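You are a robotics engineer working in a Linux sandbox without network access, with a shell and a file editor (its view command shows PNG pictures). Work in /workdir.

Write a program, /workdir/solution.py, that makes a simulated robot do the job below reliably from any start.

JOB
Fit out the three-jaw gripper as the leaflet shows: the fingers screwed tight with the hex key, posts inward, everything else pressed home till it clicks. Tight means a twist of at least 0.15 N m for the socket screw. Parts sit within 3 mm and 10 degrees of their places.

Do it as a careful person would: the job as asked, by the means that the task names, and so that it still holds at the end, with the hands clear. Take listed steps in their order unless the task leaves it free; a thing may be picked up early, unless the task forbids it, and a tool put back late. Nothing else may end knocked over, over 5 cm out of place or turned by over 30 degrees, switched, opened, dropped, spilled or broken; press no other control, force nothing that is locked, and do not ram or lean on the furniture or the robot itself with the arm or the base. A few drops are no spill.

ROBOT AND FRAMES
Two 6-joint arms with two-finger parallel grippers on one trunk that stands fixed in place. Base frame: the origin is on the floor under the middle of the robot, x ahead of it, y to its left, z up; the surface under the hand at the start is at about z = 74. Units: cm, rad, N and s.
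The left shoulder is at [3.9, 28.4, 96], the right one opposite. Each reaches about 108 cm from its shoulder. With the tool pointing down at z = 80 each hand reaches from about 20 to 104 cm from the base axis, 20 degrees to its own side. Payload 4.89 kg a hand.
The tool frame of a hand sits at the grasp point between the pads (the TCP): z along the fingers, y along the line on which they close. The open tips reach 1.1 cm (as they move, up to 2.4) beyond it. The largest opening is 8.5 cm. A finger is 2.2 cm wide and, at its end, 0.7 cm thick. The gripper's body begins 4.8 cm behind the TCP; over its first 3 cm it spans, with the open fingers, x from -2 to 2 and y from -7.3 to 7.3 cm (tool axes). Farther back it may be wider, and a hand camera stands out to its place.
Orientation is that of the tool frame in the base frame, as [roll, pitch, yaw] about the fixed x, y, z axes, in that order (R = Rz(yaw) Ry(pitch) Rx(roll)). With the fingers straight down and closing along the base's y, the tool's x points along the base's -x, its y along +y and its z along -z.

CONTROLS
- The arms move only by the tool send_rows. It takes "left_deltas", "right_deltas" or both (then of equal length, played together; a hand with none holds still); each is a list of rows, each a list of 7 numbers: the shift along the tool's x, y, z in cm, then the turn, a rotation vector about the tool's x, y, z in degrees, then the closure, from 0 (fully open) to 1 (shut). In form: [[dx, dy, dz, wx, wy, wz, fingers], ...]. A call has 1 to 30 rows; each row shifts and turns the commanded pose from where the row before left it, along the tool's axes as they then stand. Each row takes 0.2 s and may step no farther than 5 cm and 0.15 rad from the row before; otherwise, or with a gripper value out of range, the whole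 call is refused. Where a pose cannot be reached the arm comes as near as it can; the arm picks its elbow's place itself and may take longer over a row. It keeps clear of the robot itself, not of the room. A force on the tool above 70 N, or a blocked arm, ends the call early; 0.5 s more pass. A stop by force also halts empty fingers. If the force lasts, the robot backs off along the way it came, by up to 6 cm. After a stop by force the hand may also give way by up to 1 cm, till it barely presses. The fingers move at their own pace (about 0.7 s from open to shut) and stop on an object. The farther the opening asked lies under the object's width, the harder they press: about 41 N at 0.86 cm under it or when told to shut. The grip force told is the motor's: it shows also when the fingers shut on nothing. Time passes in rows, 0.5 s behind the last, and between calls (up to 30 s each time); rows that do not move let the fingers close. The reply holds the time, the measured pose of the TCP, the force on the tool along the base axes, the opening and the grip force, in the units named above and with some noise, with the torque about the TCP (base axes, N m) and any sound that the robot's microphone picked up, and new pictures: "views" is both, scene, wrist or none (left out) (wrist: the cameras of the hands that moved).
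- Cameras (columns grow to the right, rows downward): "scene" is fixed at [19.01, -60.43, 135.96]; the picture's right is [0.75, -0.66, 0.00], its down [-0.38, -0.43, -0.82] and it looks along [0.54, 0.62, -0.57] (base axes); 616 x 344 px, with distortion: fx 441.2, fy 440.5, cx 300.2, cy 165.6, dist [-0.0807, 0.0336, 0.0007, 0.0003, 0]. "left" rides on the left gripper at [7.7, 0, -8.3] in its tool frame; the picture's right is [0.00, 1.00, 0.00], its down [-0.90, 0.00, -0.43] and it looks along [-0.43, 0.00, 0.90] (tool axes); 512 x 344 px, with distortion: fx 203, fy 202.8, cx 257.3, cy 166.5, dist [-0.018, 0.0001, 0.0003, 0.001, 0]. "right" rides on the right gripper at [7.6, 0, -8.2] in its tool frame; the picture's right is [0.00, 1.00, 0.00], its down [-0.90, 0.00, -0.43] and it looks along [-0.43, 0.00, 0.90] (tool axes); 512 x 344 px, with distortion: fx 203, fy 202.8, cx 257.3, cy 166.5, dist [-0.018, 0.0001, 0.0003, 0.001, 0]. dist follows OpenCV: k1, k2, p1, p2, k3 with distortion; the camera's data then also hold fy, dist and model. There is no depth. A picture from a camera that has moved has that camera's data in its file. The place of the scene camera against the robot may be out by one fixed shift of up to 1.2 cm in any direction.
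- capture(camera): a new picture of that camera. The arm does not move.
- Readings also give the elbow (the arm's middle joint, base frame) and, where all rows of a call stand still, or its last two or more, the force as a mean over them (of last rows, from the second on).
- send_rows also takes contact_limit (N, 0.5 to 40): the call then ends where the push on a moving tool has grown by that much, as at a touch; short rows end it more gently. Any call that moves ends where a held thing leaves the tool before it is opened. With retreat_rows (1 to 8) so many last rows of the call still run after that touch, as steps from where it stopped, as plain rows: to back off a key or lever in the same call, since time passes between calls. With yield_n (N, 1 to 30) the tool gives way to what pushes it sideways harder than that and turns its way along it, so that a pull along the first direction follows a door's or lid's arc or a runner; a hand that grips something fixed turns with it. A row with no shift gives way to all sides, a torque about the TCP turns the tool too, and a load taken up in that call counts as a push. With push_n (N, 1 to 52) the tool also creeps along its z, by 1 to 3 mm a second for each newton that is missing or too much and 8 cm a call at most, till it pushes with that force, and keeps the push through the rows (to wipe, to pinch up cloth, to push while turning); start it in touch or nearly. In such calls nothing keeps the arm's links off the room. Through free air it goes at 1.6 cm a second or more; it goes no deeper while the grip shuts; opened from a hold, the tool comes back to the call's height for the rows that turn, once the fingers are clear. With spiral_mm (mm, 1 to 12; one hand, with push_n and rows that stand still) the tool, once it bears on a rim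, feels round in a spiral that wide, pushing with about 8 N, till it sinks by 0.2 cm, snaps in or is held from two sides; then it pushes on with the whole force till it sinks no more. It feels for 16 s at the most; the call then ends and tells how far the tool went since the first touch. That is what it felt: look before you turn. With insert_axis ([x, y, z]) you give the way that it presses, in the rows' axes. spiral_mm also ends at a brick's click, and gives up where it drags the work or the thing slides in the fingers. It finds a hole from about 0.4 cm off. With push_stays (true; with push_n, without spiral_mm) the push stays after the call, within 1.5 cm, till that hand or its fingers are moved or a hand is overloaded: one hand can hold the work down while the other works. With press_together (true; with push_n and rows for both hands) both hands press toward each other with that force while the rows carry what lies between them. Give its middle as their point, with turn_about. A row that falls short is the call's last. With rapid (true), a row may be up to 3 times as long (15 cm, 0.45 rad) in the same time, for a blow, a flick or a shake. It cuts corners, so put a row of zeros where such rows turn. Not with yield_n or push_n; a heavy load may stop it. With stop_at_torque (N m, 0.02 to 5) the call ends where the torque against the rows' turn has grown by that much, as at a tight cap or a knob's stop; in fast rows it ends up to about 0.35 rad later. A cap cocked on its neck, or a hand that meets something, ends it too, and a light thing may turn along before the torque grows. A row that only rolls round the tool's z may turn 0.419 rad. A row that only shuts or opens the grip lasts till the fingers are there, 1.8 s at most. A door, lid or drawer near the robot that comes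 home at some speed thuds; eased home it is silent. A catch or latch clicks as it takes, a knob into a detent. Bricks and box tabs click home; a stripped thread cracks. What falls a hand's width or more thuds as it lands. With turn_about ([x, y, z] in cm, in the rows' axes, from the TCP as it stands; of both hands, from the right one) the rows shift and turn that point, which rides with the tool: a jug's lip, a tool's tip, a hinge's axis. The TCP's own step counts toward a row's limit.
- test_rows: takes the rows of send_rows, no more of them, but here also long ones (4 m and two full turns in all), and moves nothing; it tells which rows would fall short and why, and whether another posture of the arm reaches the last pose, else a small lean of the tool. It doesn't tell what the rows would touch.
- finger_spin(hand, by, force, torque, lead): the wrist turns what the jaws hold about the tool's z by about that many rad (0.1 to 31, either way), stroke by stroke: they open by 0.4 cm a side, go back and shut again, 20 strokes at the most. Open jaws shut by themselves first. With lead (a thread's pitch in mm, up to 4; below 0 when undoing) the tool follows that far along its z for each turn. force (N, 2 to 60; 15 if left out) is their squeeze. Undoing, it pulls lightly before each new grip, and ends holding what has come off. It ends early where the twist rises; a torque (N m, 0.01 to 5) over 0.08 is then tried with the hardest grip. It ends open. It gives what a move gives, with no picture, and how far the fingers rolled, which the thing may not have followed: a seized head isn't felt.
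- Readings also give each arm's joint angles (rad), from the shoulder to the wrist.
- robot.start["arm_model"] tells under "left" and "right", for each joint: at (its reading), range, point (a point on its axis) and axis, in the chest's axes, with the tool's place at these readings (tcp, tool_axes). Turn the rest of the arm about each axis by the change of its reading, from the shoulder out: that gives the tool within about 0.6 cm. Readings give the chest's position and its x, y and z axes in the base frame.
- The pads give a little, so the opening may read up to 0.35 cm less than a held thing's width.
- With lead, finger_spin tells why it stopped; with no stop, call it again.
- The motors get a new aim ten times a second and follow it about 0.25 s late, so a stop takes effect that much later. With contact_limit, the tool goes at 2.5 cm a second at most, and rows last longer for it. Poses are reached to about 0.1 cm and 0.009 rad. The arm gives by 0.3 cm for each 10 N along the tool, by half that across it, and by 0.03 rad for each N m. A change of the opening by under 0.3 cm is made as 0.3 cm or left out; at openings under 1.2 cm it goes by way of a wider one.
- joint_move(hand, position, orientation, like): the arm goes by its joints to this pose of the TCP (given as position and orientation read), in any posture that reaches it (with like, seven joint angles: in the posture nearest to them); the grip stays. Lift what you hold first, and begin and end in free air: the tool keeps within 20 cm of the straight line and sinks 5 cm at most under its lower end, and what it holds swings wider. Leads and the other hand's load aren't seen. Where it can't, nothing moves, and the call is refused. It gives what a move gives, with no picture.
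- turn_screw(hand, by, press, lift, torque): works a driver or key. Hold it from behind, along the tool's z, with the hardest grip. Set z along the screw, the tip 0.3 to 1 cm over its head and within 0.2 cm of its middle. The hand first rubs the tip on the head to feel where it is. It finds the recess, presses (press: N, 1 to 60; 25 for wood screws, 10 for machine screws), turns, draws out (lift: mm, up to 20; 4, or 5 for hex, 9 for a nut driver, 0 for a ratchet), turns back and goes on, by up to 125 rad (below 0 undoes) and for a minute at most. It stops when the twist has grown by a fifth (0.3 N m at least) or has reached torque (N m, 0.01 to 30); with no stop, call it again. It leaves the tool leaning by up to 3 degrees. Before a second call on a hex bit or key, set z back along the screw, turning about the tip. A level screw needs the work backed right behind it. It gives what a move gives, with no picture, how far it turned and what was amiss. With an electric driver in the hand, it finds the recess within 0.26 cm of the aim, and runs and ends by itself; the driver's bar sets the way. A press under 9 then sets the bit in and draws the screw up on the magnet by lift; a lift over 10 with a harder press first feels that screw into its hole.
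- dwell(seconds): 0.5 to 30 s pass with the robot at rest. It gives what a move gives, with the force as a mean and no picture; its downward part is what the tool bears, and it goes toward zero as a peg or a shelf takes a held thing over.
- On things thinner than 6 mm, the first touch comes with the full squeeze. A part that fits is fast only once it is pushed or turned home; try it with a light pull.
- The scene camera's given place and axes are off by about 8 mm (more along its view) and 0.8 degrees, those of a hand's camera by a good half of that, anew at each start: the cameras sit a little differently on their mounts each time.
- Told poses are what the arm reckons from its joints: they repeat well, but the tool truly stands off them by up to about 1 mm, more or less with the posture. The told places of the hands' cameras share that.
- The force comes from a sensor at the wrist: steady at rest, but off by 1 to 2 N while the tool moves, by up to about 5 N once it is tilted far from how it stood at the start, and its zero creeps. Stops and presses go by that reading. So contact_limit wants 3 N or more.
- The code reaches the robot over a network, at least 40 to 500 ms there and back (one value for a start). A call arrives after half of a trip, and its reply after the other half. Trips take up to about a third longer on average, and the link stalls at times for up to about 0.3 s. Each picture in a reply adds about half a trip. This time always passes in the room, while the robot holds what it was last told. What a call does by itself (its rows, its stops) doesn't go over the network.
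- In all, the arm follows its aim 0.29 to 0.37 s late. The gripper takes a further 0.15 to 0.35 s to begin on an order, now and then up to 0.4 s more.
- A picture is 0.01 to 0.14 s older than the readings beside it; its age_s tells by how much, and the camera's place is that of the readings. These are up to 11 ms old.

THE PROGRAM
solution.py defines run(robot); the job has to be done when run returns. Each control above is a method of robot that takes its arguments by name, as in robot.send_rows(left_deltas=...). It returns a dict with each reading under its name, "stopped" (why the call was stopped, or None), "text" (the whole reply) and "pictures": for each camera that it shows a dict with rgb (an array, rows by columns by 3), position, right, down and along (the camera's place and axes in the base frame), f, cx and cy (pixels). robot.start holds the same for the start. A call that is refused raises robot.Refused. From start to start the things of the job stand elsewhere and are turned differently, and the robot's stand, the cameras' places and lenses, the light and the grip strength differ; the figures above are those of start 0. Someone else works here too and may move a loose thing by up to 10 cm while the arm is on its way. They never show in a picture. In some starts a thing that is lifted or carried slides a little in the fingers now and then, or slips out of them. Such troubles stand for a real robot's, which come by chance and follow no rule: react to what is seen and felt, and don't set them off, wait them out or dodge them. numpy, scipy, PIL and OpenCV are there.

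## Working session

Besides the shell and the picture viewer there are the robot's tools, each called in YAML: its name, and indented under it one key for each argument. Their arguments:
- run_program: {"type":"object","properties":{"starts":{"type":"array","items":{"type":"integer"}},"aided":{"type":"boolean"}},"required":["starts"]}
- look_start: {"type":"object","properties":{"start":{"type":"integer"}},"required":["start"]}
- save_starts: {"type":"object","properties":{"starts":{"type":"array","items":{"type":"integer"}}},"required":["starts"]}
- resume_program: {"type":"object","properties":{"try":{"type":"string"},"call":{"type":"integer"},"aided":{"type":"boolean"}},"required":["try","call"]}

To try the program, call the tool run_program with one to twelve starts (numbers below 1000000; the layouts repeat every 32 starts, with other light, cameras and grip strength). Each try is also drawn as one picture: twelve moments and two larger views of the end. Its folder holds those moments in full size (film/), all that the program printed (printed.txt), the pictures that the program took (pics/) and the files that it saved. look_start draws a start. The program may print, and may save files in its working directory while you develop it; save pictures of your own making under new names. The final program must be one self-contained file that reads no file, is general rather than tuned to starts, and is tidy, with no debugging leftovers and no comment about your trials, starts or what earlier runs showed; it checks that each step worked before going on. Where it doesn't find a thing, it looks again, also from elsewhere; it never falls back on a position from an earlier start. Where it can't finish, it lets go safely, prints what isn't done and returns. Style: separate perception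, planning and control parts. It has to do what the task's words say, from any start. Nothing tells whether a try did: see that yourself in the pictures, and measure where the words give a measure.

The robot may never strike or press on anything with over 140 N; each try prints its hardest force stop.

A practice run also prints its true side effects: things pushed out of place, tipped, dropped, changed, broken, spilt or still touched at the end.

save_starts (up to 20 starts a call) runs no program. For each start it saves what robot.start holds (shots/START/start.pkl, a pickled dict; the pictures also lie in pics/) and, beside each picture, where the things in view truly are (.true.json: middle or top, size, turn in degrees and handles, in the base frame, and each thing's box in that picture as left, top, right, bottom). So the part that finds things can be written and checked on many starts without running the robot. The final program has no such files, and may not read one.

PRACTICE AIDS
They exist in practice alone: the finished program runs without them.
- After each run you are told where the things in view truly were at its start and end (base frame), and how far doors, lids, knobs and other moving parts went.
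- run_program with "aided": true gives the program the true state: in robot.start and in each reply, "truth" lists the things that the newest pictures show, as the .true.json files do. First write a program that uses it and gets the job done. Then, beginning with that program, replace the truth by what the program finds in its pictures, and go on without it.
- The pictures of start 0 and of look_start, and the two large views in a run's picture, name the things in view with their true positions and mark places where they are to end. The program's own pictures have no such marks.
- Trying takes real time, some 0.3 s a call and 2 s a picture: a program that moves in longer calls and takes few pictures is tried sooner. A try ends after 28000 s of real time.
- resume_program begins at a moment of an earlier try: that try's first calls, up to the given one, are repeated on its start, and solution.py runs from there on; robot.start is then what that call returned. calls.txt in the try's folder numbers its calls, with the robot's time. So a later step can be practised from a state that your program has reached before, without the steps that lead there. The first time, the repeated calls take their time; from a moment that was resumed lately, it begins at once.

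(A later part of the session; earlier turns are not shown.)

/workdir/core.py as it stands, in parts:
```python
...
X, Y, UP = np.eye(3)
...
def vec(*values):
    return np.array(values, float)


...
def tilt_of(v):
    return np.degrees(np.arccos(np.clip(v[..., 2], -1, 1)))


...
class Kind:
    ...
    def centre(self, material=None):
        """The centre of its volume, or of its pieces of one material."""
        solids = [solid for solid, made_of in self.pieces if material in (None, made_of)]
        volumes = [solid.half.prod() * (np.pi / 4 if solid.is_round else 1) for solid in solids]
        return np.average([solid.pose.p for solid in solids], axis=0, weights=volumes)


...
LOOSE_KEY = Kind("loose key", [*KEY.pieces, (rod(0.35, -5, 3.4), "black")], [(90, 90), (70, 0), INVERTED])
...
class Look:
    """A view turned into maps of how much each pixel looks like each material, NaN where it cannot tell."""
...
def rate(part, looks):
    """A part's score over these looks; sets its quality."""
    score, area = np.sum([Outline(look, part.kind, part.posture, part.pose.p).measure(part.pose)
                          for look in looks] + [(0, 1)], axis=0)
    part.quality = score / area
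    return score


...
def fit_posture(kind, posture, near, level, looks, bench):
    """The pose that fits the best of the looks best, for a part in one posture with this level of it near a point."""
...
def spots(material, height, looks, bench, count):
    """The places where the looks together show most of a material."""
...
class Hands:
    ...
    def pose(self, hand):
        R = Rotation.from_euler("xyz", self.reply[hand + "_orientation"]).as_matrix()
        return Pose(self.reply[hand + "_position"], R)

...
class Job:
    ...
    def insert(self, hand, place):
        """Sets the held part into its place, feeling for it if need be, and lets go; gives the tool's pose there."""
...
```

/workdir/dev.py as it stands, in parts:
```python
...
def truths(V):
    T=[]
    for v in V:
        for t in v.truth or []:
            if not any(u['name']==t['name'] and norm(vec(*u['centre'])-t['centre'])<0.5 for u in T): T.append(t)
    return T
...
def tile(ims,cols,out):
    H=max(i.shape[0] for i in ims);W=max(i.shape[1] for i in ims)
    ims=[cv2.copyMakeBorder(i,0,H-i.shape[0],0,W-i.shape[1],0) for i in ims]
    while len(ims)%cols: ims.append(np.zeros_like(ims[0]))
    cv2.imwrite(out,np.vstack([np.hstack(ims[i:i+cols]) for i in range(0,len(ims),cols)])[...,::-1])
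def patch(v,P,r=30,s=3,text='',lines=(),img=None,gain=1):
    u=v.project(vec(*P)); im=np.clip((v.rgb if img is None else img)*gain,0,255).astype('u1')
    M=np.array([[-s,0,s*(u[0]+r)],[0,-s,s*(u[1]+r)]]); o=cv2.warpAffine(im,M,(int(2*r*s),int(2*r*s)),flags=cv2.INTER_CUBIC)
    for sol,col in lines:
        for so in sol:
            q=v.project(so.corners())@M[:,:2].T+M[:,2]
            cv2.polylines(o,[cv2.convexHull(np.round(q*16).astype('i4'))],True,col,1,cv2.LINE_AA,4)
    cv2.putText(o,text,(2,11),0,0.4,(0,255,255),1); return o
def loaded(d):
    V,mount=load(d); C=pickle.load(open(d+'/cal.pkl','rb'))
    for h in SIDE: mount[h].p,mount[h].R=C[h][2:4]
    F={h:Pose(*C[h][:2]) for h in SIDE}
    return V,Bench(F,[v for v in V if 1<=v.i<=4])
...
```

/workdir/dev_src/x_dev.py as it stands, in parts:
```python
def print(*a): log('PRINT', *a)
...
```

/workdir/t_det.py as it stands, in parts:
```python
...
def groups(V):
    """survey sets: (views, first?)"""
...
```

```bash
cd /workdir && tail -25 runs/010_start27/log.txt | cut -c1-700; grep -n "turn_screw" -B12 -A8 runs/010_start27/solution.py | tail -60; for r in 011 012 013 014; do ls -d runs/${r}_*; tail -3 runs/${r}_*/calls.txt; done
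```

```text
park l p [39.94, 34.82, 100.17] e [-0.06, -0.18, 0.17] 0.67 F [0.1, -0.4, 0.1] gap 8.53 0.1 t 114.5
over r p [49.47, -8.26, 87.5] e [0.02, 0.02, 0.1] 0.15 F [0.0, -0.2, 0.5] gap 1.33 37.4 t 117.9
  truth socket screw [49.5, -8.3, 85.0] 145.0 4
probe r p [49.47, -8.26, 85.23] e [0.02, 0.02, 0.83] 0.15 F [0.8, 0.0, 0.9] gap 1.28 37.3 t 122.3
    >> ['stopped in row 17 (right hand): touch; ']
depth 1.6699999999999875
push4 r p [49.47, -8.26, 85.23] e [0.0, 0.0, 0.0] 0.0 F [-0.2, -0.7, 4.7] gap 1.28 36.8 t 124.1
depth 1.67
jaw r p [49.47, -8.26, 85.23] e [0.0, 0.0, 0.0] 0.0 F [0.4, 0.3, 0.1] gap 2.64 0.0 t 126.1
 r p [49.44, -8.23, 89.1] e [-0.03, 0.03, -0.13] 0.4 F [-0.1, 0.2, -0.9] gap 2.64 0.0 t 127.2
  truth socket screw [49.4, -8.3, 82.7] 145.0 0
 r p [49.45, -8.25, 99.03] e [0.01, -0.02, -0.07] 0.4 F [0.3, -0.2, -0.5] gap 2.64 0.1 t 128.9
above key r p [56.27, -39.8, 90.8] e [-0.13, 0.0, 0.0] 0.54 F [0.4, 0.3, 0.1] gap 4.03 0.0 t 132.6
 r p [56.25, -39.85, 84.79] e [-0.15, -0.05, -0.01] 0.54 F [0.9, 0.7, 0.0] gap 4.03 0.2 t 134.5
jaw r p [56.26, -39.85, 84.81] e [-0.14, -0.05, 0.01] 0.45 F [1.2, 1.2, 0.1] gap 2.0 36.6 t 136.3
 r p [56.34, -39.85, 100.77] e [-0.06, -0.05, -0.03] 0.51 F [0.7, 0.1, -1.1] gap 2.0 36.5 t 139.0
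  truth key holder [56.4, -39.8, 76.2] -125.0 0
key over r p [49.45, -8.24, 95.29] e [0.0, 0.04, -0.01] 0.5 F [0.2, 0.1, -1.0] gap 2.0 37.0 t 142.1
  truth socket screw [49.4, -8.3, 82.7] 145.0 0
  truth tee-handle hex key [49.5, -8.2, 90.0] 0.0 1
turn r p [49.52, -8.24, 94.24] e [0.07, 0.04, -1.06] 4.71 F [0.7, 0.2, 0.7] gap 2.0 36.6 t 205.3
    >> ['turned: 2.286', 'stopped: the bit has found no recess']
  truth socket screw [49.5, -8.3, 82.6] -125.0 0
  truth gripper finger [50.3, -6.9, 83.7] -119.0 0
  truth tee-handle hex key [49.5, -8.3, 88.9] 5.0 1
119-        c.go(h,p,step=1.5); c.jaw(h,0,views='wrist')
120-        Q=tool(-120); tip=2.55
121-        c.move({h:[(p+UP*16,tool(13))]},views='wrist')
122-        insert(c,h,hole+UP*1.25,tip,'finger',yaw=-120,gap=3.4,forces=(5,10,20)); c.rel(h,[0,0,8])
123-        B=pick_hand(c,'left',[32.1,22.0],157,2.9,1.3,1.0,0.65,1.3,True)
124-        sh=FX+J@[6.1,0,82.6]; insert(c,B,sh,2.4+1.9,'screw',yaw=60,gap=2.6,forces=(4,))
125-        c.rel(B,[0,0,10])
126-        h='right'; Q=tool(-35); p=np.array([56.4,-39.8,84.8]); c.grip[h]=clo(4)
127-        c.move({h:[(p+UP*13,Q),(p+UP*6,Q)]},views='wrist',tag='above key'); c.go(h,p,step=1.5); c.jaw(h,0,views='wrist')
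128-        c.rel(h,[0,0,16],step=2,views='wrist'); c.truth('key',p)
129-        c.move({h:[(np.r_[sh[:2],101],tool()),(np.r_[sh[:2],84.4+10.3+0.6],tool())]},views='wrist',tag='key over'); c.truth('screw',sh); c.truth('hex key',sh)
130-        for i in range(2):
131:            c.last=robot.turn_screw(hand=h,by=60,press=10,lift=5,torque=0.3); c.show('turn',[h]); c.snap(h); c.truth('screw',sh); c.truth('finger',sh); c.truth('hex key',sh)
132-            break
133-    finally: c.save()
runs/011_start27
79 164.0 s capture
80 166.5 s send_rows
81 166.8 s capture
runs/012_start27
86 174.9 s capture
87 178.5 s send_rows
88 178.8 s capture
runs/013_start27
79 166.1 s capture
80 172.6 s send_rows
81 172.9 s capture
runs/014_start27
94 232.9 s send_rows
95 234.2 s send_rows
96 234.5 s capture
```

```bash
cd /workdir && export OMP_NUM_THREADS=1 OPENBLAS_NUM_THREADS=1 && cat > /tmp/q.py <<'E'
import sys; sys.path.insert(0,'/workdir')
import os; os.chdir('/workdir')
from t_det import *
V,B=loaded('runs/025_start16')
views=[g for g,f in groups(V) if not f][0]
B.disturbed=True
T=truths(views); t=[t for t in T if 'hex' in t['name']][0]; print(t)
looks=[Look(v,B) for v in views]
c=vec(*t['centre'])
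near=spots('yellow',1.5,looks,B,1)[0]; print(near)
fits=[fit_posture(LOOSE_KEY,p,near,LOOSE_KEY.centre('yellow')[2],looks,B) for p in LOOSE_KEY.postures]
ls=[l for l in looks if any(l in f.looks for f in fits)]
for f in fits: print(f.posture,f.pose.p.round(1),tilt_of(f.axis).round(),round(rate(f,ls),2),round(f.quality,2))
ims=[]
for l in ls[:6]:
    ims.append(patch(l.view,c-2*UP,60,2,lines=[(fits[0].solids,(255,0,0)),(fits[2].solids,(0,255,0))]))
for l in ls[:6]:
    m=np.dstack([np.nan_to_num(l.maps['yellow']),np.nan_to_num(l.maps['black']),np.isnan(l.maps['black'])*0.4])*255
    ims.append(patch(l.view,c-2*UP,60,2,img=m))
tile(ims,len(ims)//2,'v/a.png')
E
python3 /tmp/q.py
```

```text
{'name': 'tee-handle hex key', 'centre': [62.0, -14.3, 79.0], 'size': [6.4, 2.0, 10.0], 'yaw': -102.0, 'tilt': 180, 'foot_top_z': [74.0, 84.0]}
[ 62.03199399 -13.34886819  75.5       ]
(90, 90) [ 66.2 -15.2  75. ] 90.0 57.04 0.43
(70, 0) [ 57.9 -14.   76. ] 72.0 0.92 0.01
(180, 0) [ 62.1 -14.4  79. ] 180.0 45.29 0.41
```

View /workdir/v/a.png

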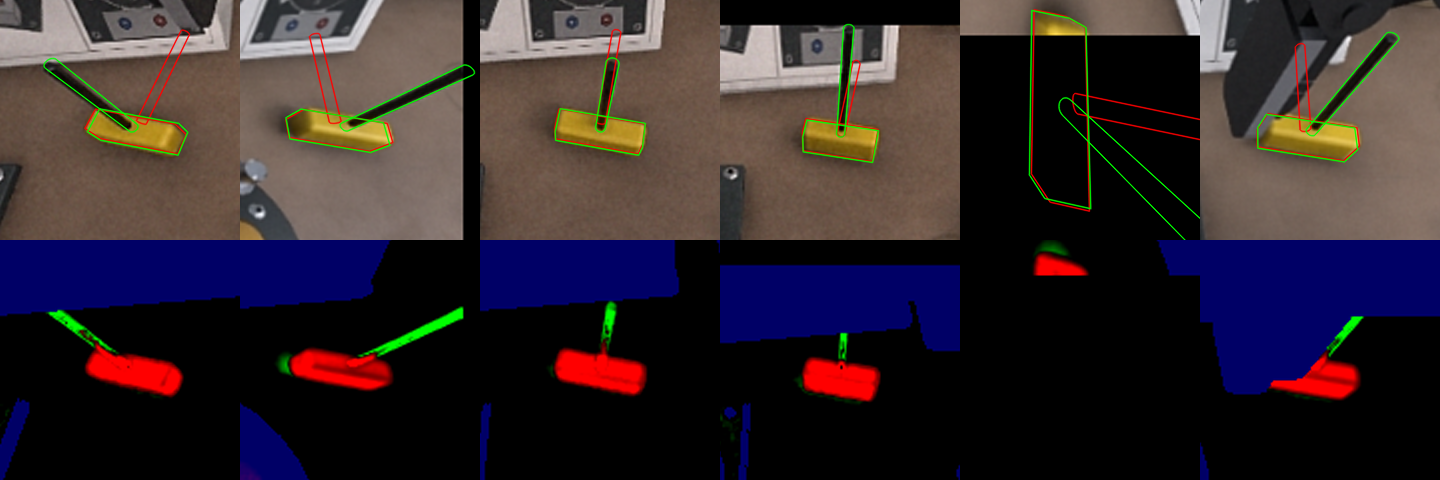

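```bash
cd /workdir && wc -l src/*.py && cat src/a_base.py
```

```text
  288 src/a_base.py
  627 src/b_see.py
  412 src/c_plan.py
  116 src/d_control.py
  519 src/e_job.py
 1962 total
"""Fits out the three-jaw gripper as its leaflet shows.

Lengths are in cm, angles in degrees, forces in N. The parts of this file:
geometry and models, perception, planning, control, and the job itself.
"""
import itertools
from contextlib import suppress
from dataclasses import dataclass, field
from functools import cache

import cv2
import numpy as np
from scipy import ndimage
from scipy.optimize import least_squares
from scipy.spatial.transform import Rotation

# ======================================================================
# Geometry
# ======================================================================

X, Y, UP = np.eye(3)
DOWN = np.diag([-1.0, 1.0, -1.0])
SIDE = {"left": 1, "right": -1}
OTHER = {"left": "right", "right": "left"}


class Failed(Exception):
    """A step that did not work."""


def vec(*values):
    return np.array(values, float)


def norm(v):
    return np.linalg.norm(v, axis=-1)


def unit(v):
    return v / (norm(v)[..., None] + 1e-12)


def wrap(angle):
    return (angle + 180) % 360 - 180


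def turn(axis, angle=1.0):
    return Rotation.from_rotvec(np.radians(angle) * np.asarray(axis, float)).as_matrix()


def turn_vector(R):
    return np.degrees(Rotation.from_matrix(R).as_rotvec())


def swing(a, b):
    """The turn vector that takes one direction to another by the shortest way."""
    return unit(np.cross(a, b)) * np.degrees(np.arccos(np.clip(a @ b, -1, 1)))


def tilt_of(v):
    return np.degrees(np.arccos(np.clip(v[..., 2], -1, 1)))


def heading(v):
    return float(np.degrees(np.arctan2(v[1], v[0])))


def towards(angle):
    return turn(UP, angle)[:, 0]


def tool(yaw=0.0, pitch=0.0, roll=0.0):
    """Fingers down, the camera looking along yaw; pitch swings the fingers that way."""
    return turn(UP, yaw) @ turn(Y, -pitch) @ turn(X, roll) @ DOWN


class Pose:
    def __init__(self, p=(0, 0, 0), R=None):
        self.p = np.array(p, float)
        self.R = np.eye(3) if R is None else R

    def __matmul__(self, other):
        if isinstance(other, Pose):
            return Pose(self.R @ other.p + self.p, self.R @ other.R)
        return np.asarray(other, float) @ self.R.T + self.p

    def inverse(self):
        return Pose(-self.p @ self.R, self.R.T)

    def local(self, points):
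        return (points - self.p) @ self.R

    def shifted(self, shift):
        return Pose(self.p + shift, self.R)

    def ahead(self, distance):
        return self.shifted(self.R[:, 2] * distance)

    def at_height(self, z):
        return Pose([*self.p[:2], z], self.R)


def is_near(a, b, distance, angle):
    return norm(a.p - b.p) < distance and norm(turn_vector(a.R.T @ b.R)) < angle


def ring(radius, z, count, centre=(0, 0)):
    a = np.arange(count) * 2 * np.pi / count
    return np.c_[centre[0] + radius * np.cos(a), centre[1] + radius * np.sin(a), np.full(count, z)]


class Solid:
    """A box, or a cylinder about its own z."""

    def __init__(self, pose, half, is_round=False):
        self.pose, self.half, self.is_round = pose, np.array(half, float), is_round

    def placed(self, pose):
        return Solid(pose @ self.pose, self.half, self.is_round)

    def distance(self, points):
        q = np.abs(self.pose.local(points))
        if self.is_round:
            d = np.stack([np.hypot(q[..., 0], q[..., 1]), q[..., 2]], -1) - self.half[1:]
        else:
            d = q - self.half
        return norm(np.maximum(d, 0)) + np.minimum(d.max(-1), 0)

    def face(self, way):
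        """The flat face that looks most nearly this way; None if that is a cylinder's round side."""
        local = way @ self.pose.R
        axis = np.eye(3)[np.abs(local).argmax()]
        if self.is_round and not axis[2]:
            return None
        return Solid(self.pose @ Pose(axis * self.half * np.sign(local)), self.half * (1 - axis), self.is_round)

    def corners(self):
        if self.is_round:
            return self.pose @ (np.vstack([ring(1, -1, 24), ring(1, 1, 24)]) * self.half)
        return self.pose @ (np.array(list(itertools.product((-1, 1), repeat=3))) * self.half)

    def skin(self, spacing):
        """Points all over the surface."""
        ticks = [np.linspace(-1, 1, int(np.ceil(2 * h / spacing)) + 1) for h in self.half]
        q = np.stack(np.meshgrid(*ticks), -1).reshape(-1, 3)
        q = q[np.abs(q).max(1) == 1]
        if self.is_round:
            q[:, :2] = unit(q[:, :2]) * np.abs(q[:, :2]).max(1, keepdims=True)
        return self.pose @ (q * self.half)


def box(x0, x1, y0, y1, z0, z1):
    low, high = vec(x0, y0, z0), vec(x1, y1, z1)
    return Solid(Pose((low + high) / 2), np.abs(high - low) / 2)


def rod(radius, z0, z1, x=0.0, y=0.0):
    return Solid(Pose([x, y, (z0 + z1) / 2]), [radius, radius, abs(z1 - z0) / 2], True)


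def placed(solids, pose):
    return [s.placed(pose) for s in solids]


def clearance(solids, points):
    return np.min([s.distance(points) for s in solids], axis=0)


# ======================================================================
# Models: the fixture (origin on the table under its hub), the parts and the hand
# ======================================================================

TABLE = 74.0
JAWS = [Pose(R=turn(UP, angle)) for angle in (0, 120, 240)]
JAW_TOP, PORT_TOP, PLATE_TOP = 7.4, 4.0, 0.8
PIN_RADIUS, SCREW_RADIUS = 4.5, 6.1
OPEN_PORT, SHUT_PORT = vec(-7.93, 2.4, PORT_TOP), vec(-7.93, -2.4, PORT_TOP)

PLATE = box(-10.5, 7.2, -8, 8, 0, PLATE_TOP)
TRAYS = [box(-2.7, 5.7, 15.1, 27.9, 0, 1.6), box(-11.3, -7.7, 19.15, 28.35, 0, 1.3)]
BODY = rod(6.2, 0, 6.0)
PORT_BLOCK = box(-10.2, -6.2, -4.8, 4.8, 0, PORT_TOP)
JAW_BARS = [box(1.8, 7.2, -1.1, 1.1, 6.0, JAW_TOP).placed(jaw) for jaw in JAWS]
TOWER = [BODY, PORT_BLOCK, box(-6.3, -5, -2, 2, 0, 3.5), rod(1.4, 0, JAW_TOP), *JAW_BARS]
NOOK = box(-6.2, -4.4, -4.6, 4.6, 0, 1.2)
BOLTS = [rod(0.6, 0, 1.2, x, y) for x in (-9.3, 6) for y in (-6.9, 6.9)]
SOCKETS = [rod(0.25, 1.1, 1.2, *bolt.pose.p[:2]) for bolt in BOLTS]
FIXTURE = [PLATE, *TRAYS, *TOWER]

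TRAY_HOLES = [rod(0.7, 1.5, 1.6, 1.5 + x, 21.5 + y) for x in (-2.2, 2.2) for y in (-4.2, 0, 4.2)] + [
    rod(0.7, 1.2, 1.3, -9.5, 23.75 + y) for y in (-2.76, 2.76)]


# A posture is how far a part's z is tipped from the vertical, and how the part is turned about that z.
UPRIGHT, LYING, INVERTED = (0, 0), (90, 0), (180, 0)


def attitude(posture):
    return turn(Y, posture[0]) @ turn(UP, posture[1])


@dataclass(eq=False)
class Kind:
    """A part's shape about its middle, with z up as it is mounted."""
    name: str
    pieces: list            # (solid, material), stacked along z; a solid without thickness is a hole's mouth
    postures: list          # the ways it comes to rest; it can be put to use from the first

    @property
    def lies(self):
        return self.postures[0] != UPRIGHT

    @property
    def solids(self):
        return [solid for solid, _ in self.pieces if solid.half[2] > 0]

    @property
    def is_round(self):
        return all(solid.is_round for solid in self.solids)

    @property
    def half_length(self):
        return max(s.pose.p[2] + s.half[2] for s in self.solids)

    def radius(self, z):
        return np.max([s.half[1] * (np.abs(z - s.pose.p[2]) <= s.half[2] + 1e-6) for s in self.solids], axis=0)

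    def tipped(self, up):
        """How far it is from the posture in which it is of use, given the vertical in its own frame."""
        if self.lies and self.is_round:
            return np.abs(tilt_of(up) - 90)
        return tilt_of(np.abs(up) @ attitude(self.postures[0]).T if self.lies else up)

    def centre(self, material=None):
        """The centre of its volume, or of its pieces of one material."""
        solids = [solid for solid, made_of in self.pieces if material in (None, made_of)]
        volumes = [solid.half.prod() * (np.pi / 4 if solid.is_round else 1) for solid in solids]
        return np.average([solid.pose.p for solid in solids], axis=0, weights=volumes)


def coupling(colour):
    return Kind(colour + " coupling", [(rod(0.5, -1.8, -0.6), "steel"), (rod(0.8, -0.6, 0.2), "steel"),
                                       (rod(0.8, 0.2, 1.8), colour)], [LYING, INVERTED, UPRIGHT])


POST, SCREW_HOLE, BAR_TOP = -1.7, 1.6, -1.15
BLUE, RED = coupling("blue"), coupling("red")
PUSHER = Kind("pusher", [(rod(0.8, -1.7, -0.5), "amber"), (rod(1.2, -0.5, 1.7), "amber")], [LYING, INVERTED, UPRIGHT])
PIN = Kind("pin", [(rod(0.5, -1.35, 1.35), "steel")], [LYING, UPRIGHT])
SCREW = Kind("screw", [(rod(0.39, -1.45, 0.65), "black"), (rod(0.65, 0.65, 1.45), "black")], [LYING, INVERTED])
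PAD = Kind("pad", [(rod(0.9, -0.95, 0.95), "amber")], [UPRIGHT, LYING])
FINGER = Kind("finger", [(box(-2.6, 2.6, -1, 1, -2.3, BAR_TOP), "steel"),
                         (rod(0.5, BAR_TOP, BAR_TOP), "black"), (rod(0.42, BAR_TOP, BAR_TOP, SCREW_HOLE), "black"),
                         (rod(0.8, BAR_TOP, 1.1, POST), "steel"), (rod(0.5, 1.1, 2.3, POST), "steel")],
              [UPRIGHT, (90, 90), (90, -90), (90, 180)])
KEY = Kind("key", [(box(-3.15, 3.15, -0.95, 0.95, 3.4, 5), "yellow")], [UPRIGHT])
LOOSE_KEY = Kind("loose key", [*KEY.pieces, (rod(0.35, -5, 3.4), "black")], [(90, 90), (70, 0), INVERTED])
HOLDER = Kind("key holder", [(box(-2.8, 2.8, -2.8, 2.8, -2.25, 2.25), "grey")], [UPRIGHT])
KEY_TIP, KEY_HEIGHT = vec(0, 0, -5), 5.5
KEY_STAND = [LOOSE_KEY.solids[1], HOLDER.solids[0].placed(Pose((HOLDER.half_length - KEY_HEIGHT) * UP))]

# Where the parts' middles come to be; a screw's place is where it rests before it is turned.
PLACES = {BLUE: [Pose(OPEN_PORT + 0.6 * UP)], RED: [Pose(SHUT_PORT + 0.6 * UP)], PUSHER: [Pose(7.9 * UP)],
          PIN: [jaw @ Pose([PIN_RADIUS, 0, 7.3]) for jaw in JAWS],
          FINGER: [jaw @ Pose([PIN_RADIUS, 0, 9.7]) for jaw in JAWS],
          SCREW: [jaw @ Pose([SCREW_RADIUS, 0, 8.7]) for jaw in JAWS],
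          PAD: [jaw @ Pose([PIN_RADIUS + POST, 0, 11.6]) for jaw in JAWS]}

FULL_GAP = 8.5
CAMERA_MOUNT = Pose([7.65, 0, -8.25], turn(Y, -25.45) @ turn(UP, 90))


def tip_reach(gap):
    """How far the fingertips stand beyond the TCP."""
    return float(np.interp(gap, [0, 2, 3.4, 6, FULL_GAP], [2.4, 2.4, 2.32, 1.88, 1.1]))


def hand_solids(gap):
    """Four finger pieces, then the linkages, the body and the camera, in the tool frame."""
    tip, face = tip_reach(gap), gap / 2
    fingers, links = [], []
    for s in (1, -1):
        fingers += [box(-1.1, 1.1, s * face, s * (face + 0.75), tip - 3.8, tip),
                    box(-1.1, 1.1, s * (face + 0.6), s * (face + 1.5), tip - 4, tip - 0.7)]
        links += [box(-1.8, 1.8, s * (face + 0.3), s * (face + 3.3), tip - 6.3, tip - 3.8),
                  box(-2, 2, s * 1.5, s * (6.5 + gap / 10), -10, -4.2)]
    return [*fingers, *links, box(-2, 2, -4, 4, -8, -4.8), rod(4.3, -18, -7.8),
            box(4, 11, -2.6, 2.6, -14.5, -7)]
```

```bash
cd /workdir && sed -n 1,420p src/b_see.py
```

```text
# ======================================================================
# Perception
# ======================================================================

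class View:
    """A hand camera's picture, with the tool pose at which it was taken."""

    def __init__(self, picture, hand, tool_pose, mount, gap):
        self.hand, self.tool, self.mount, self.gap = hand, tool_pose, mount, gap
        self.rgb = picture["rgb"].astype(np.float32)
        self.focal = vec(picture["f"], picture.get("fy", picture["f"]))
        self.centre = vec(picture["cx"], picture["cy"])
        self.dist = vec(*picture.get("dist", [0] * 5))
        self.shape = self.rgb.shape[:2]

    @property
    def camera(self):
        return self.tool @ self.mount

    def project(self, points, camera=None):
        c = (camera or self.camera).local(points)
        depth = np.maximum(c[..., 2], 0.3)
        x, y = c[..., 0] / depth, c[..., 1] / depth
        r2 = np.minimum(x * x + y * y, 4)
        k1, k2, p1, p2 = self.dist[:4]
        k = 1 + k1 * r2 + k2 * r2 * r2
        x_, y_ = np.clip(x, -2, 2), np.clip(y, -2, 2)
        return np.stack([x * k + 2 * p1 * x_ * y_ + p2 * (r2 + 2 * x_ * x_),
                         y * k + 2 * p2 * x_ * y_ + p1 * (r2 + 2 * y_ * y_)], -1) * self.focal + self.centre

    def on_plane(self, pixels, z):
        """Where the rays through these pixels meet a level plane."""
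        xy = (np.asarray(pixels, float) - self.centre) / self.focal
        ideal = xy
        for _ in range(2):
            r2 = (ideal ** 2).sum(-1, keepdims=True)
            ideal = xy / (1 + self.dist[0] * r2 + self.dist[1] * r2 * r2)
        camera = self.camera
        rays = np.concatenate([ideal, np.ones_like(ideal[..., :1])], -1) @ camera.R.T
        return camera.p + rays * ((z - camera.p[2]) / np.minimum(rays[..., 2], -1e-3))[..., None]

    def ground(self):
        return self.on_plane(np.stack(np.indices(self.shape)[::-1], -1), TABLE)

    def cover(self, solids, grow=0):
        """The pixels that these solids cover."""
        mask = np.zeros(self.shape, np.uint8)
        camera = self.camera
        for solid in solids:
            points = solid.corners()
            if camera.local(points)[:, 2].min() < 1:
                points = solid.skin(solid.half.max() / 4)
                points = points[camera.local(points)[:, 2] > 0.5]
            if len(points) > 2:
                hull = cv2.convexHull(np.round(self.project(points) * 16).astype(np.int32))
                cv2.fillConvexPoly(mask, hull, 1, shift=4)
        if grow:
            mask = cv2.dilate(mask, cv2.getStructuringElement(cv2.MORPH_ELLIPSE, (2 * grow + 1,) * 2))
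        return mask > 0

    def own_hand(self, grow=4):
        return self.cover(placed(hand_solids(self.gap)[:-1], self.tool), grow)

    def colour(self, blur):
        """Brightness, warmth (red over blue) and greenness, all as logarithms."""
        r, g, b = np.moveaxis(np.log(cv2.GaussianBlur(self.rgb, (0, 0), blur) + 4), -1, 0)
        return np.dstack([(r + g + b) / 3, r - b, g - (r + b) / 2])


def sample(image, pixels, outside=0.0):
    """Bilinear samples of an image at (column, row) places."""
    flat = np.asarray(pixels, np.float32).reshape(-1, 2)
    count = len(flat)
    flat = np.pad(flat, ((0, -count % 1024), (0, 0))).reshape(-1, 1024, 2)
    values = cv2.remap(image.astype(np.float32), flat, None, cv2.INTER_LINEAR,
                       borderMode=cv2.BORDER_CONSTANT, borderValue=(outside,) * 4)
    return values.reshape(-1, *image.shape[2:])[:count].reshape(*pixels.shape[:-1], *image.shape[2:])


def grid(xs, ys, z=0.0):
    return np.array([(x, y, z) for x in xs for y in ys], float)


def table_colour(colour, usable):
    """The commonest warm colour among the usable pixels."""
    pixels = colour[usable][::3]
    pixels = pixels[pixels[:, 1] > 0.12]
    if len(pixels) < 200:
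        raise Failed("the table is not in view")
    mode = np.median(pixels, axis=0)
    for _ in range(4):
        distance = norm((pixels - mode) / vec(0.5, 0.1, 0.04))
        mode = np.median(pixels[distance <= np.median(distance)], axis=0)
    return mode


def find_fixture(views):
    """The fixture's rough pose, by its pattern of dark, steel and bare table, and how well it fits."""
    around = grid(np.arange(-13, 10, 1.5), np.arange(-11, 31, 1.5))
    apart = clearance(FIXTURE, around)
    tops = lambda solids: np.vstack([p[p[:, 2] > p[:, 2].max() - 0.01] for p in (
        Solid(s.pose, s.half - vec(0.5, 0.5, 0), s.is_round).skin(1.3) for s in solids)])
    dark = tops([BODY, *TRAYS])
    pattern = [dark[clearance(TOWER[3:], dark) > 0.8], tops([PORT_BLOCK, *JAW_BARS]),
               around[(apart > 1) & (apart < 3)]]
    evidence = []
    for view in views:
        colour, ground, free = view.colour(1.0), view.ground(), ~view.own_hand(12)
        table = table_colour(colour, free & (np.abs(ground[..., 1]) < 45) & (norm(ground[..., :2]) < 100))
        light, warmth = colour[..., 0] - table[0], colour[..., 1] / table[1]
        grey = np.clip(3 - 4.5 * warmth, -1, 1)
        maps = [np.minimum(grey, np.clip(-4 * light, -1, 1)), np.minimum(grey, np.clip(4 * light + 1, -1, 1)), -grey]
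        evidence.append([m * free for m in maps])

    def best_of(places, yaws):
        scores = np.zeros((len(yaws), len(places)))
        for row, yaw in zip(scores, yaws):
            for view, maps in zip(views, evidence):
                for points, image in zip(pattern, maps):
                    row += sample(image, view.project(places[:, None] + points @ turn(UP, yaw).T)).mean(1)
        i, j = np.unravel_index(scores.argmax(), scores.shape)
        return Pose(places[j], turn(UP, yaws[i])), scores[i, j] / 3

    pose, _ = best_of(grid(np.arange(32, 92, 1.5), np.arange(-24, 24.1, 1.5), TABLE), [-12, 0, 12])
    near = np.arange(-2, 2.1, 0.4)
    return best_of(pose.p + grid(near, near), heading(pose.R[:, 0]) + np.arange(-8, 9, 2))


def fixture_edges():
    """Points on the fixture's sharpest edges, each with the way to the bright side of it."""
    def rim(centre, radius, count, bright_outside=True):
        points = ring(radius, centre[2], count, centre)
        return points, unit(points - centre) * (1 if bright_outside else -1)

    def border(solid, spacing):
        points, inward = [], []
        for axis, sign in itertools.product((0, 1), (1, -1)):
            for along in np.arange(0.4 - solid.half[1 - axis], solid.half[1 - axis] - 0.3, spacing):
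                q = solid.half * sign * np.eye(3)[axis] + along * np.eye(3)[1 - axis] + solid.half * UP
                points.append(solid.pose @ q)
                inward.append(-sign * solid.pose.R[:, axis])
        return np.array(points), np.array(inward)

    edges = [border(bar, 0.45) for bar in JAW_BARS] + [border(PORT_BLOCK, 0.55)]
    edges += [rim(UP * JAW_TOP, 1.4, 20, False), rim(UP * JAW_TOP, 0.85, 16)]
    for jaw in JAWS:
        edges += [rim(jaw @ vec(PIN_RADIUS, 0, JAW_TOP), 0.52, 12), rim(jaw @ vec(SCREW_RADIUS, 0, JAW_TOP), 0.38, 8)]
    return [np.vstack(column) for column in zip(*edges)]


def hidden(solids, points, eye):
    """Which points these solids hide from the eye."""
    steps = np.arange(0.4, 9, 0.4)[:, None, None]
    return clearance(solids, points + steps * unit(eye - points)).min(0) < -0.05


def find_edges(view, image, points, across, reach):
    """Searches across each model edge for the steepest rise of the image; gives pixels, normals and rises."""
    pixels = view.project(points)
    along = unit(view.project(points + 0.02 * np.cross(across, UP)) - pixels)
    normal = np.c_[-along[:, 1], along[:, 0]]
    normal *= np.sign((normal * (view.project(points + 0.02 * across) - pixels)).sum(1))[:, None]
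    offsets = np.arange(-reach - 0.75, reach + 0.76, 0.25)
    profile = sample(image, pixels[:, None] + offsets[:, None] * normal[:, None], np.nan)
    rise = np.nan_to_num(profile[:, 6:] - profile[:, :-6])
    peak, rows = np.clip(rise.argmax(1), 1, rise.shape[1] - 2), np.arange(len(rise))
    before, top, after = (rise[rows, peak + k] for k in (-1, 0, 1))
    between = np.clip(0.5 * (before - after) / np.minimum(before - 2 * top + after, -1e-6), -1, 1)
    found = pixels + (offsets[3:-3][peak] + 0.25 * between)[:, None] * normal
    return found, normal, np.where((top >= before) & (top >= after), top, 0)


def calibrate(views, fixture):
    """Fits one hand's camera mount and the fixture's pose, as that hand reckons it, to its views.

    The mount is corrected in place. Gives the fixture's pose and the share of edges that fit."""
    points, across = fixture_edges()
    mount = views[0].mount
    greys = [cv2.GaussianBlur(view.rgb.mean(2), (0, 0), 0.6) for view in views]
    usable = []
    for view in views:
        world = fixture @ points
        blocked = sample(view.own_hand(14), view.project(world), 1) > 0
        usable.append(~blocked & ~hidden(placed(TOWER, fixture), world, view.camera.p))
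    state, rough = np.zeros(11), fixture
    spread = vec(0.5, 0.5, 0.5, 0.3, 0.3, 0.3, 2, 2, 0.05, 3, 0.5)

    def poses(s):
        return CAMERA_MOUNT @ Pose(s[:3], turn(s[3:6])), rough @ Pose(s[6:9], turn(UP, s[9]))

    for reach, farthest in ((14, 22), (10, 22), (6, 22), (3, 22), (5, 60), (3.5, 60), (2.5, 60), (2, 60), (2, 60)):
        matches = []
        for view, grey, use in zip(views, greys, usable):
            found, normal, rise = find_edges(view, grey, fixture @ points[use], across[use] @ fixture.R.T, reach)
            good = (rise > 0.05 * np.median(grey)) & (norm(view.camera.p - fixture @ (UP * JAW_TOP)) < farthest)
            matches.append((points[use][good], found[good], normal[good]))

        def misfit(s):
            camera, frame = poses(s)
            errors = [((view.project(frame @ model, view.tool @ camera) - found) * normal).sum(1) + s[10]
                      for view, (model, found, normal) in zip(views, matches)]
            return np.concatenate([*errors, np.tile(0.1 * s / spread, 4), np.tile(3 * s[8], 100)])

        state = least_squares(misfit, state, loss="cauchy", f_scale=max(0.35, reach / 6), max_nfev=8).x
        camera, fixture = poses(state)
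        mount.p, mount.R = camera.p, camera.R
    fitting = np.abs(misfit(state)[:sum(len(model) for model, _, _ in matches)]) < 0.8
    return fixture, fitting.sum() / max(1, sum(use.sum() for use in usable))


@dataclass(eq=False)
class Part:
    kind: Kind
    pose: Pose
    quality: float = 0.0    # how plainly it shows, up to about 0.6
    posture: tuple = UPRIGHT
    looks: list = field(default_factory=list)

    @property
    def solids(self):
        return placed(self.kind.solids + (KEY_STAND if self.kind is KEY else []), self.pose)

    @property
    def plain(self):
        return self.quality > (0.1 if self.kind in (PIN, SCREW) else 0.22)

    @property
    def usable(self):
        """Whether it rests in the posture from which it can be put to use."""
        return self.posture == self.kind.postures[0]

    @property
    def axis(self):
        return self.pose.R[:, 2]

    def reverse(self):
        """Takes the part to be the other way round."""
        if self.kind is KEY:
            self.pose = self.pose @ Pose(R=turn(UP, 180))
        else:
            self.pose, self.posture = self.pose @ Pose(R=turn(X, 180)), (180 - self.posture[0], 0)


def sharpness(ray):
    """How much a view from that far and that steep is worth; 1 from 25 cm straight above."""
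    return (25 * np.maximum(ray[..., 2], 0) / (ray ** 2).sum(-1)) ** 3


def plan_view(views, images, points):
    """The mean of what the views show at these points, and the weight behind it; NaN pixels do not count."""
    total, weight = np.zeros(points.shape[:-1]), np.zeros(points.shape[:-1])
    for view, image in zip(views, images):
        seen = sample(image, view.project(points), np.nan)
        w = np.isfinite(seen) * sharpness(view.camera.p - points)
        total += w * np.nan_to_num(seen)
        weight += w
    return total / (weight + 1e-6), weight


class Bench:
    """What stands fast: the fixture, the table's edges, the leaflet, and what has been mounted so far."""

    def __init__(self, fixtures, views):
        self.fixtures = fixtures
        self.frame = Pose(np.mean([f.p for f in fixtures.values()], axis=0), fixtures["left"].R)
        self.mounted, self.parts = [], []
        self.key = None             # the key as it last stood in its holder
        self.disturbed = False      # whether parts may have fallen into other postures
        bare, paper = [], []
        for view in views:
            colour, free = view.colour(1.0), ~view.own_hand() & ~view.cover(placed(FIXTURE, self.frame))
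            near = norm(self.frame.local(view.ground()) / vec(20, 45, 1)) < 1
            light, warmth, green = np.moveaxis(colour - table_colour(colour, free & near), -1, 0)
            bare.append(np.where(free, (np.abs(warmth) < 0.14) & (np.abs(green) < 0.05), np.nan))
            paper.append(np.where(free, (warmth < -0.15) & (light > 0.25), np.nan))
        self.front = -self.table_end(views, bare, -X, 15, np.arange(-35, 36, 2.0))
        self.back = self.table_end(views, bare, X, 10, np.r_[32:46:1.0, -46:-32:1.0], share=0.6)
        self.left = self.table_end(views, bare, Y, 35, np.arange(-10, 16, 1.0))
        self.right = -self.table_end(views, bare, -Y, 35, np.arange(-15, 11, 1.0))
        self.leaflet = self.find_leaflet(views, paper)

    def table_end(self, views, bare, way, start, across, share=0.5):
        """How far the bare table goes from the hub in one direction."""
        steps = np.arange(start, 80, 0.5)
        points = steps[:, None, None] * way + across[:, None] * np.cross(UP, way)
        seen = plan_view(views, bare, self.frame @ points)[0].mean(1)
        return steps[np.argmax(ndimage.maximum_filter1d(seen, 5, origin=-2) < share)]

    def find_leaflet(self, views, paper):
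        """The leaflet as a leaning slab on a foot, placed by the white rim along its lower edge."""
        def contrast(poses, inside, outside):
            points = np.array([pose @ np.vstack([inside, outside]) for pose in poses])
            seen = plan_view(views, paper, self.frame @ points)[0]
            return poses[np.argmax(seen[:, :len(inside)].mean(1) - seen[:, len(inside):].mean(1))]

        along = np.arange(-15, 16, 1.5)
        edge = contrast([Pose([x, 0, 0], turn(UP, yaw)) for x in np.arange(9, 30, 0.25) for yaw in range(-16, 17)],
                        grid([0.3, 0.7], along), grid([-0.3, -1], along))
        edge = contrast([edge @ Pose([0, y, 0]) for y in np.arange(-12, 12.1, 0.5)],
                        grid([0.3, 0.7], [-20.5, -19, -17, 17, 19, 20.5]),
                        grid([0.3, 0.7], [-25, -23, -22, 22, 23, 25]))
        slab = box(0, 33, -21.5, 21.5, -0.8, 0.3).placed(Pose(R=turn(Y, -55)))
        return placed([slab, box(-0.2, 20, -22, 22, 0, 0.6)], self.frame @ edge)

    def floor(self, points):
        """The height of what a part would lie on: the table, the base plate or a tray."""
        local = self.frame.local(points)
        height = np.zeros(local.shape[:-1])
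        for solid in (PLATE, *TRAYS):
            over = (np.abs(local - solid.pose.p) < solid.half)[..., :2].all(-1)
            height[over] = 2 * solid.half[2]
        return TABLE + height

    def loose(self, kind):
        """The loose parts of a kind, the plainest first."""
        return sorted((part for part in self.parts if part.kind is kind), key=lambda part: -part.quality)

    def near_fixture(self, point, margin=2.0):
        return clearance(FIXTURE, self.frame.local(point)) < margin

    def room(self):
        """The table, the wall at its left, the stores behind, and the leaflet."""
        return [*placed([box(self.front, 80, self.right, self.left, -10, 0),
                         box(-90, 80, self.left + 1.5, self.left + 20, -10, 150),
                         box(self.back, 80, self.right, self.left, 0, 13),
                         box(self.back + 13, 80, self.right, self.left, 0, 60)], self.frame),
                *self.leaflet]

    def obstacles(self, but=None):
        things = [part for part in self.mounted + self.parts if part is not but]
        return [*self.room(), *placed(FIXTURE, self.frame), self.key.solids[-1], *(s for t in things for s in t.solids)]


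def smooth_over(image, weight, sigma):
    """A blur that draws only on the weighted pixels."""
    size = image.shape[1::-1]
    stack = cv2.resize(np.dstack([image * weight[..., None], weight]).astype(np.float32), None,
                       fx=0.25, fy=0.25, interpolation=cv2.INTER_AREA)
    stack = cv2.GaussianBlur(stack, (0, 0), sigma / 4) + 0.01 * cv2.GaussianBlur(stack, (0, 0), sigma)
    stack = cv2.resize(stack, size)
    return stack[..., :-1] / (stack[..., -1:] + 1e-6)


def ramp(value, none, full):
    return np.clip((value - none) / (full - none), 0, 1)


class Look:
    """A view turned into maps of how much each pixel looks like each material, NaN where it cannot tell."""

    def __init__(self, view, bench):
        self.view, frame = view, bench.fixtures[view.hand]
        colour = view.colour(0.6)
        ground = frame.local(view.ground())
        scale = view.focal[0] / (view.camera.p[2] - TABLE)
        low = placed([PLATE, *TRAYS], frame)
        lids = [solid.face(UP) for solid in low]
        on_table = ((ground[..., 0] > bench.front + 0.7) & (ground[..., 0] < bench.back - 0.5)
                    & (ground[..., 1] > bench.right + 1.5) & (ground[..., 1] < bench.left - 1.5))
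        self.clear = ~view.own_hand() & ~view.cover(bench.leaflet, 2)
        tall = placed([*TOWER, NOOK], frame) + [s for part in bench.mounted for s in part.solids]
        free = self.clear & on_table & ~view.cover(tall, 2)
        table = free & ~view.cover(low, 2)
        plate = free & view.cover(lids, 2) & ~view.cover(placed(SOCKETS + TRAY_HOLES, frame), 1)
        plate &= ~ndimage.binary_dilation(view.cover(low) & ~view.cover(lids))

        usual = table_colour(colour, table)
        off = np.abs(colour - usual)
        plain = table & (off[..., 1] < 0.16) & (off[..., 2] < 0.06)
        for _ in range(2):
            base = smooth_over(colour, plain, 2.2 * scale)
            off = np.abs(colour - base)
            plain = table & (off[..., 0] < 0.3) & (off[..., 1] < 0.09) & (off[..., 2] < 0.05)
        light, warmth, green = np.moveaxis(colour - np.where(table[..., None], base, usual), -1, 0)
        dark, pale = ramp(light, -0.3, -1.1), ramp(warmth, -0.04, -0.3) * ramp(light, -0.7, -0.35)
        bare = plate & ~view.cover(placed(BOLTS, frame), 1)
        if bare.sum() > 50:
            shade = self.plate_shade(colour[..., 0], bare & view.cover(lids), frame, scale)
            dark = np.where(plate, ramp(shade, -0.03, -0.6), dark)
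            pale = np.where(plate, ramp(shade, 0.15, 0.7) * ramp(warmth, -0.12, -0.25), pale)
        tinted = np.maximum(ramp(warmth, -0.6, -0.9), ramp(np.abs(green), 0.1, 0.2))
        yellow = ramp(green, 0.1, 0.5)
        self.maps = {name: np.where(where, value, np.nan).astype(np.float32) for name, value, where in (
            ("black", dark * (1 - ramp(warmth, 0.15, 0.4)) * (1 - tinted), table | plate),
            ("steel", pale * (1 - tinted), table | bare),
            ("grey", ramp(warmth, -0.1, -0.35), table),
            ("blue", ramp(warmth, -0.45, -1.1), free),
            ("red", ramp(green, -0.05, -0.35), free),
            ("amber", ramp(warmth, 0.08, 0.6) * ramp(green, 0.0, 0.05), free),
            ("yellow", yellow * ramp(green - 0.3 * warmth, -0.02, 0.05), self.clear))}

    def plate_shade(self, light, plate, frame, scale):
        """Brightness against the bare plate, which darkens toward the foot of the gripper's body."""
        points = frame.local(self.view.on_plane(np.argwhere(plate)[:, ::-1], TABLE + PLATE_TOP))
        shadow = np.zeros_like(light)
        shadow[plate] = np.exp(-np.maximum(clearance(TOWER[:2], points), 0) / 1.2)
        plain, depth = plate, 0.0
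        for _ in range(4):
            smooth = smooth_over(np.dstack([light, shadow]), plain, 2 * scale)
            a, b = light - smooth[..., 0], shadow - smooth[..., 1]
            depth = np.clip((a * b)[plain].sum() / ((b * b)[plain].sum() + 1), -1.5, 0)
            shade = a - depth * b
            plain = plate & (np.abs(shade) < max(0.12, np.quantile(np.abs(shade[plate]), 0.7)))
        return shade

    def hide(self, part):
        """Takes a part that is accounted for out of the maps."""
        covered = self.view.cover(part.solids, 2)
        for image in self.maps.values():
            image[covered] = np.nan


@cache
def appearance(kind, posture):
    """The pieces to draw. Of steel only upper faces and lying rods are pale; the rest mirrors the table."""
    pieces = []
    for solid, material in kind.pieces:
        top = solid.face(attitude(posture)[2]) if material == "steel" else None
```

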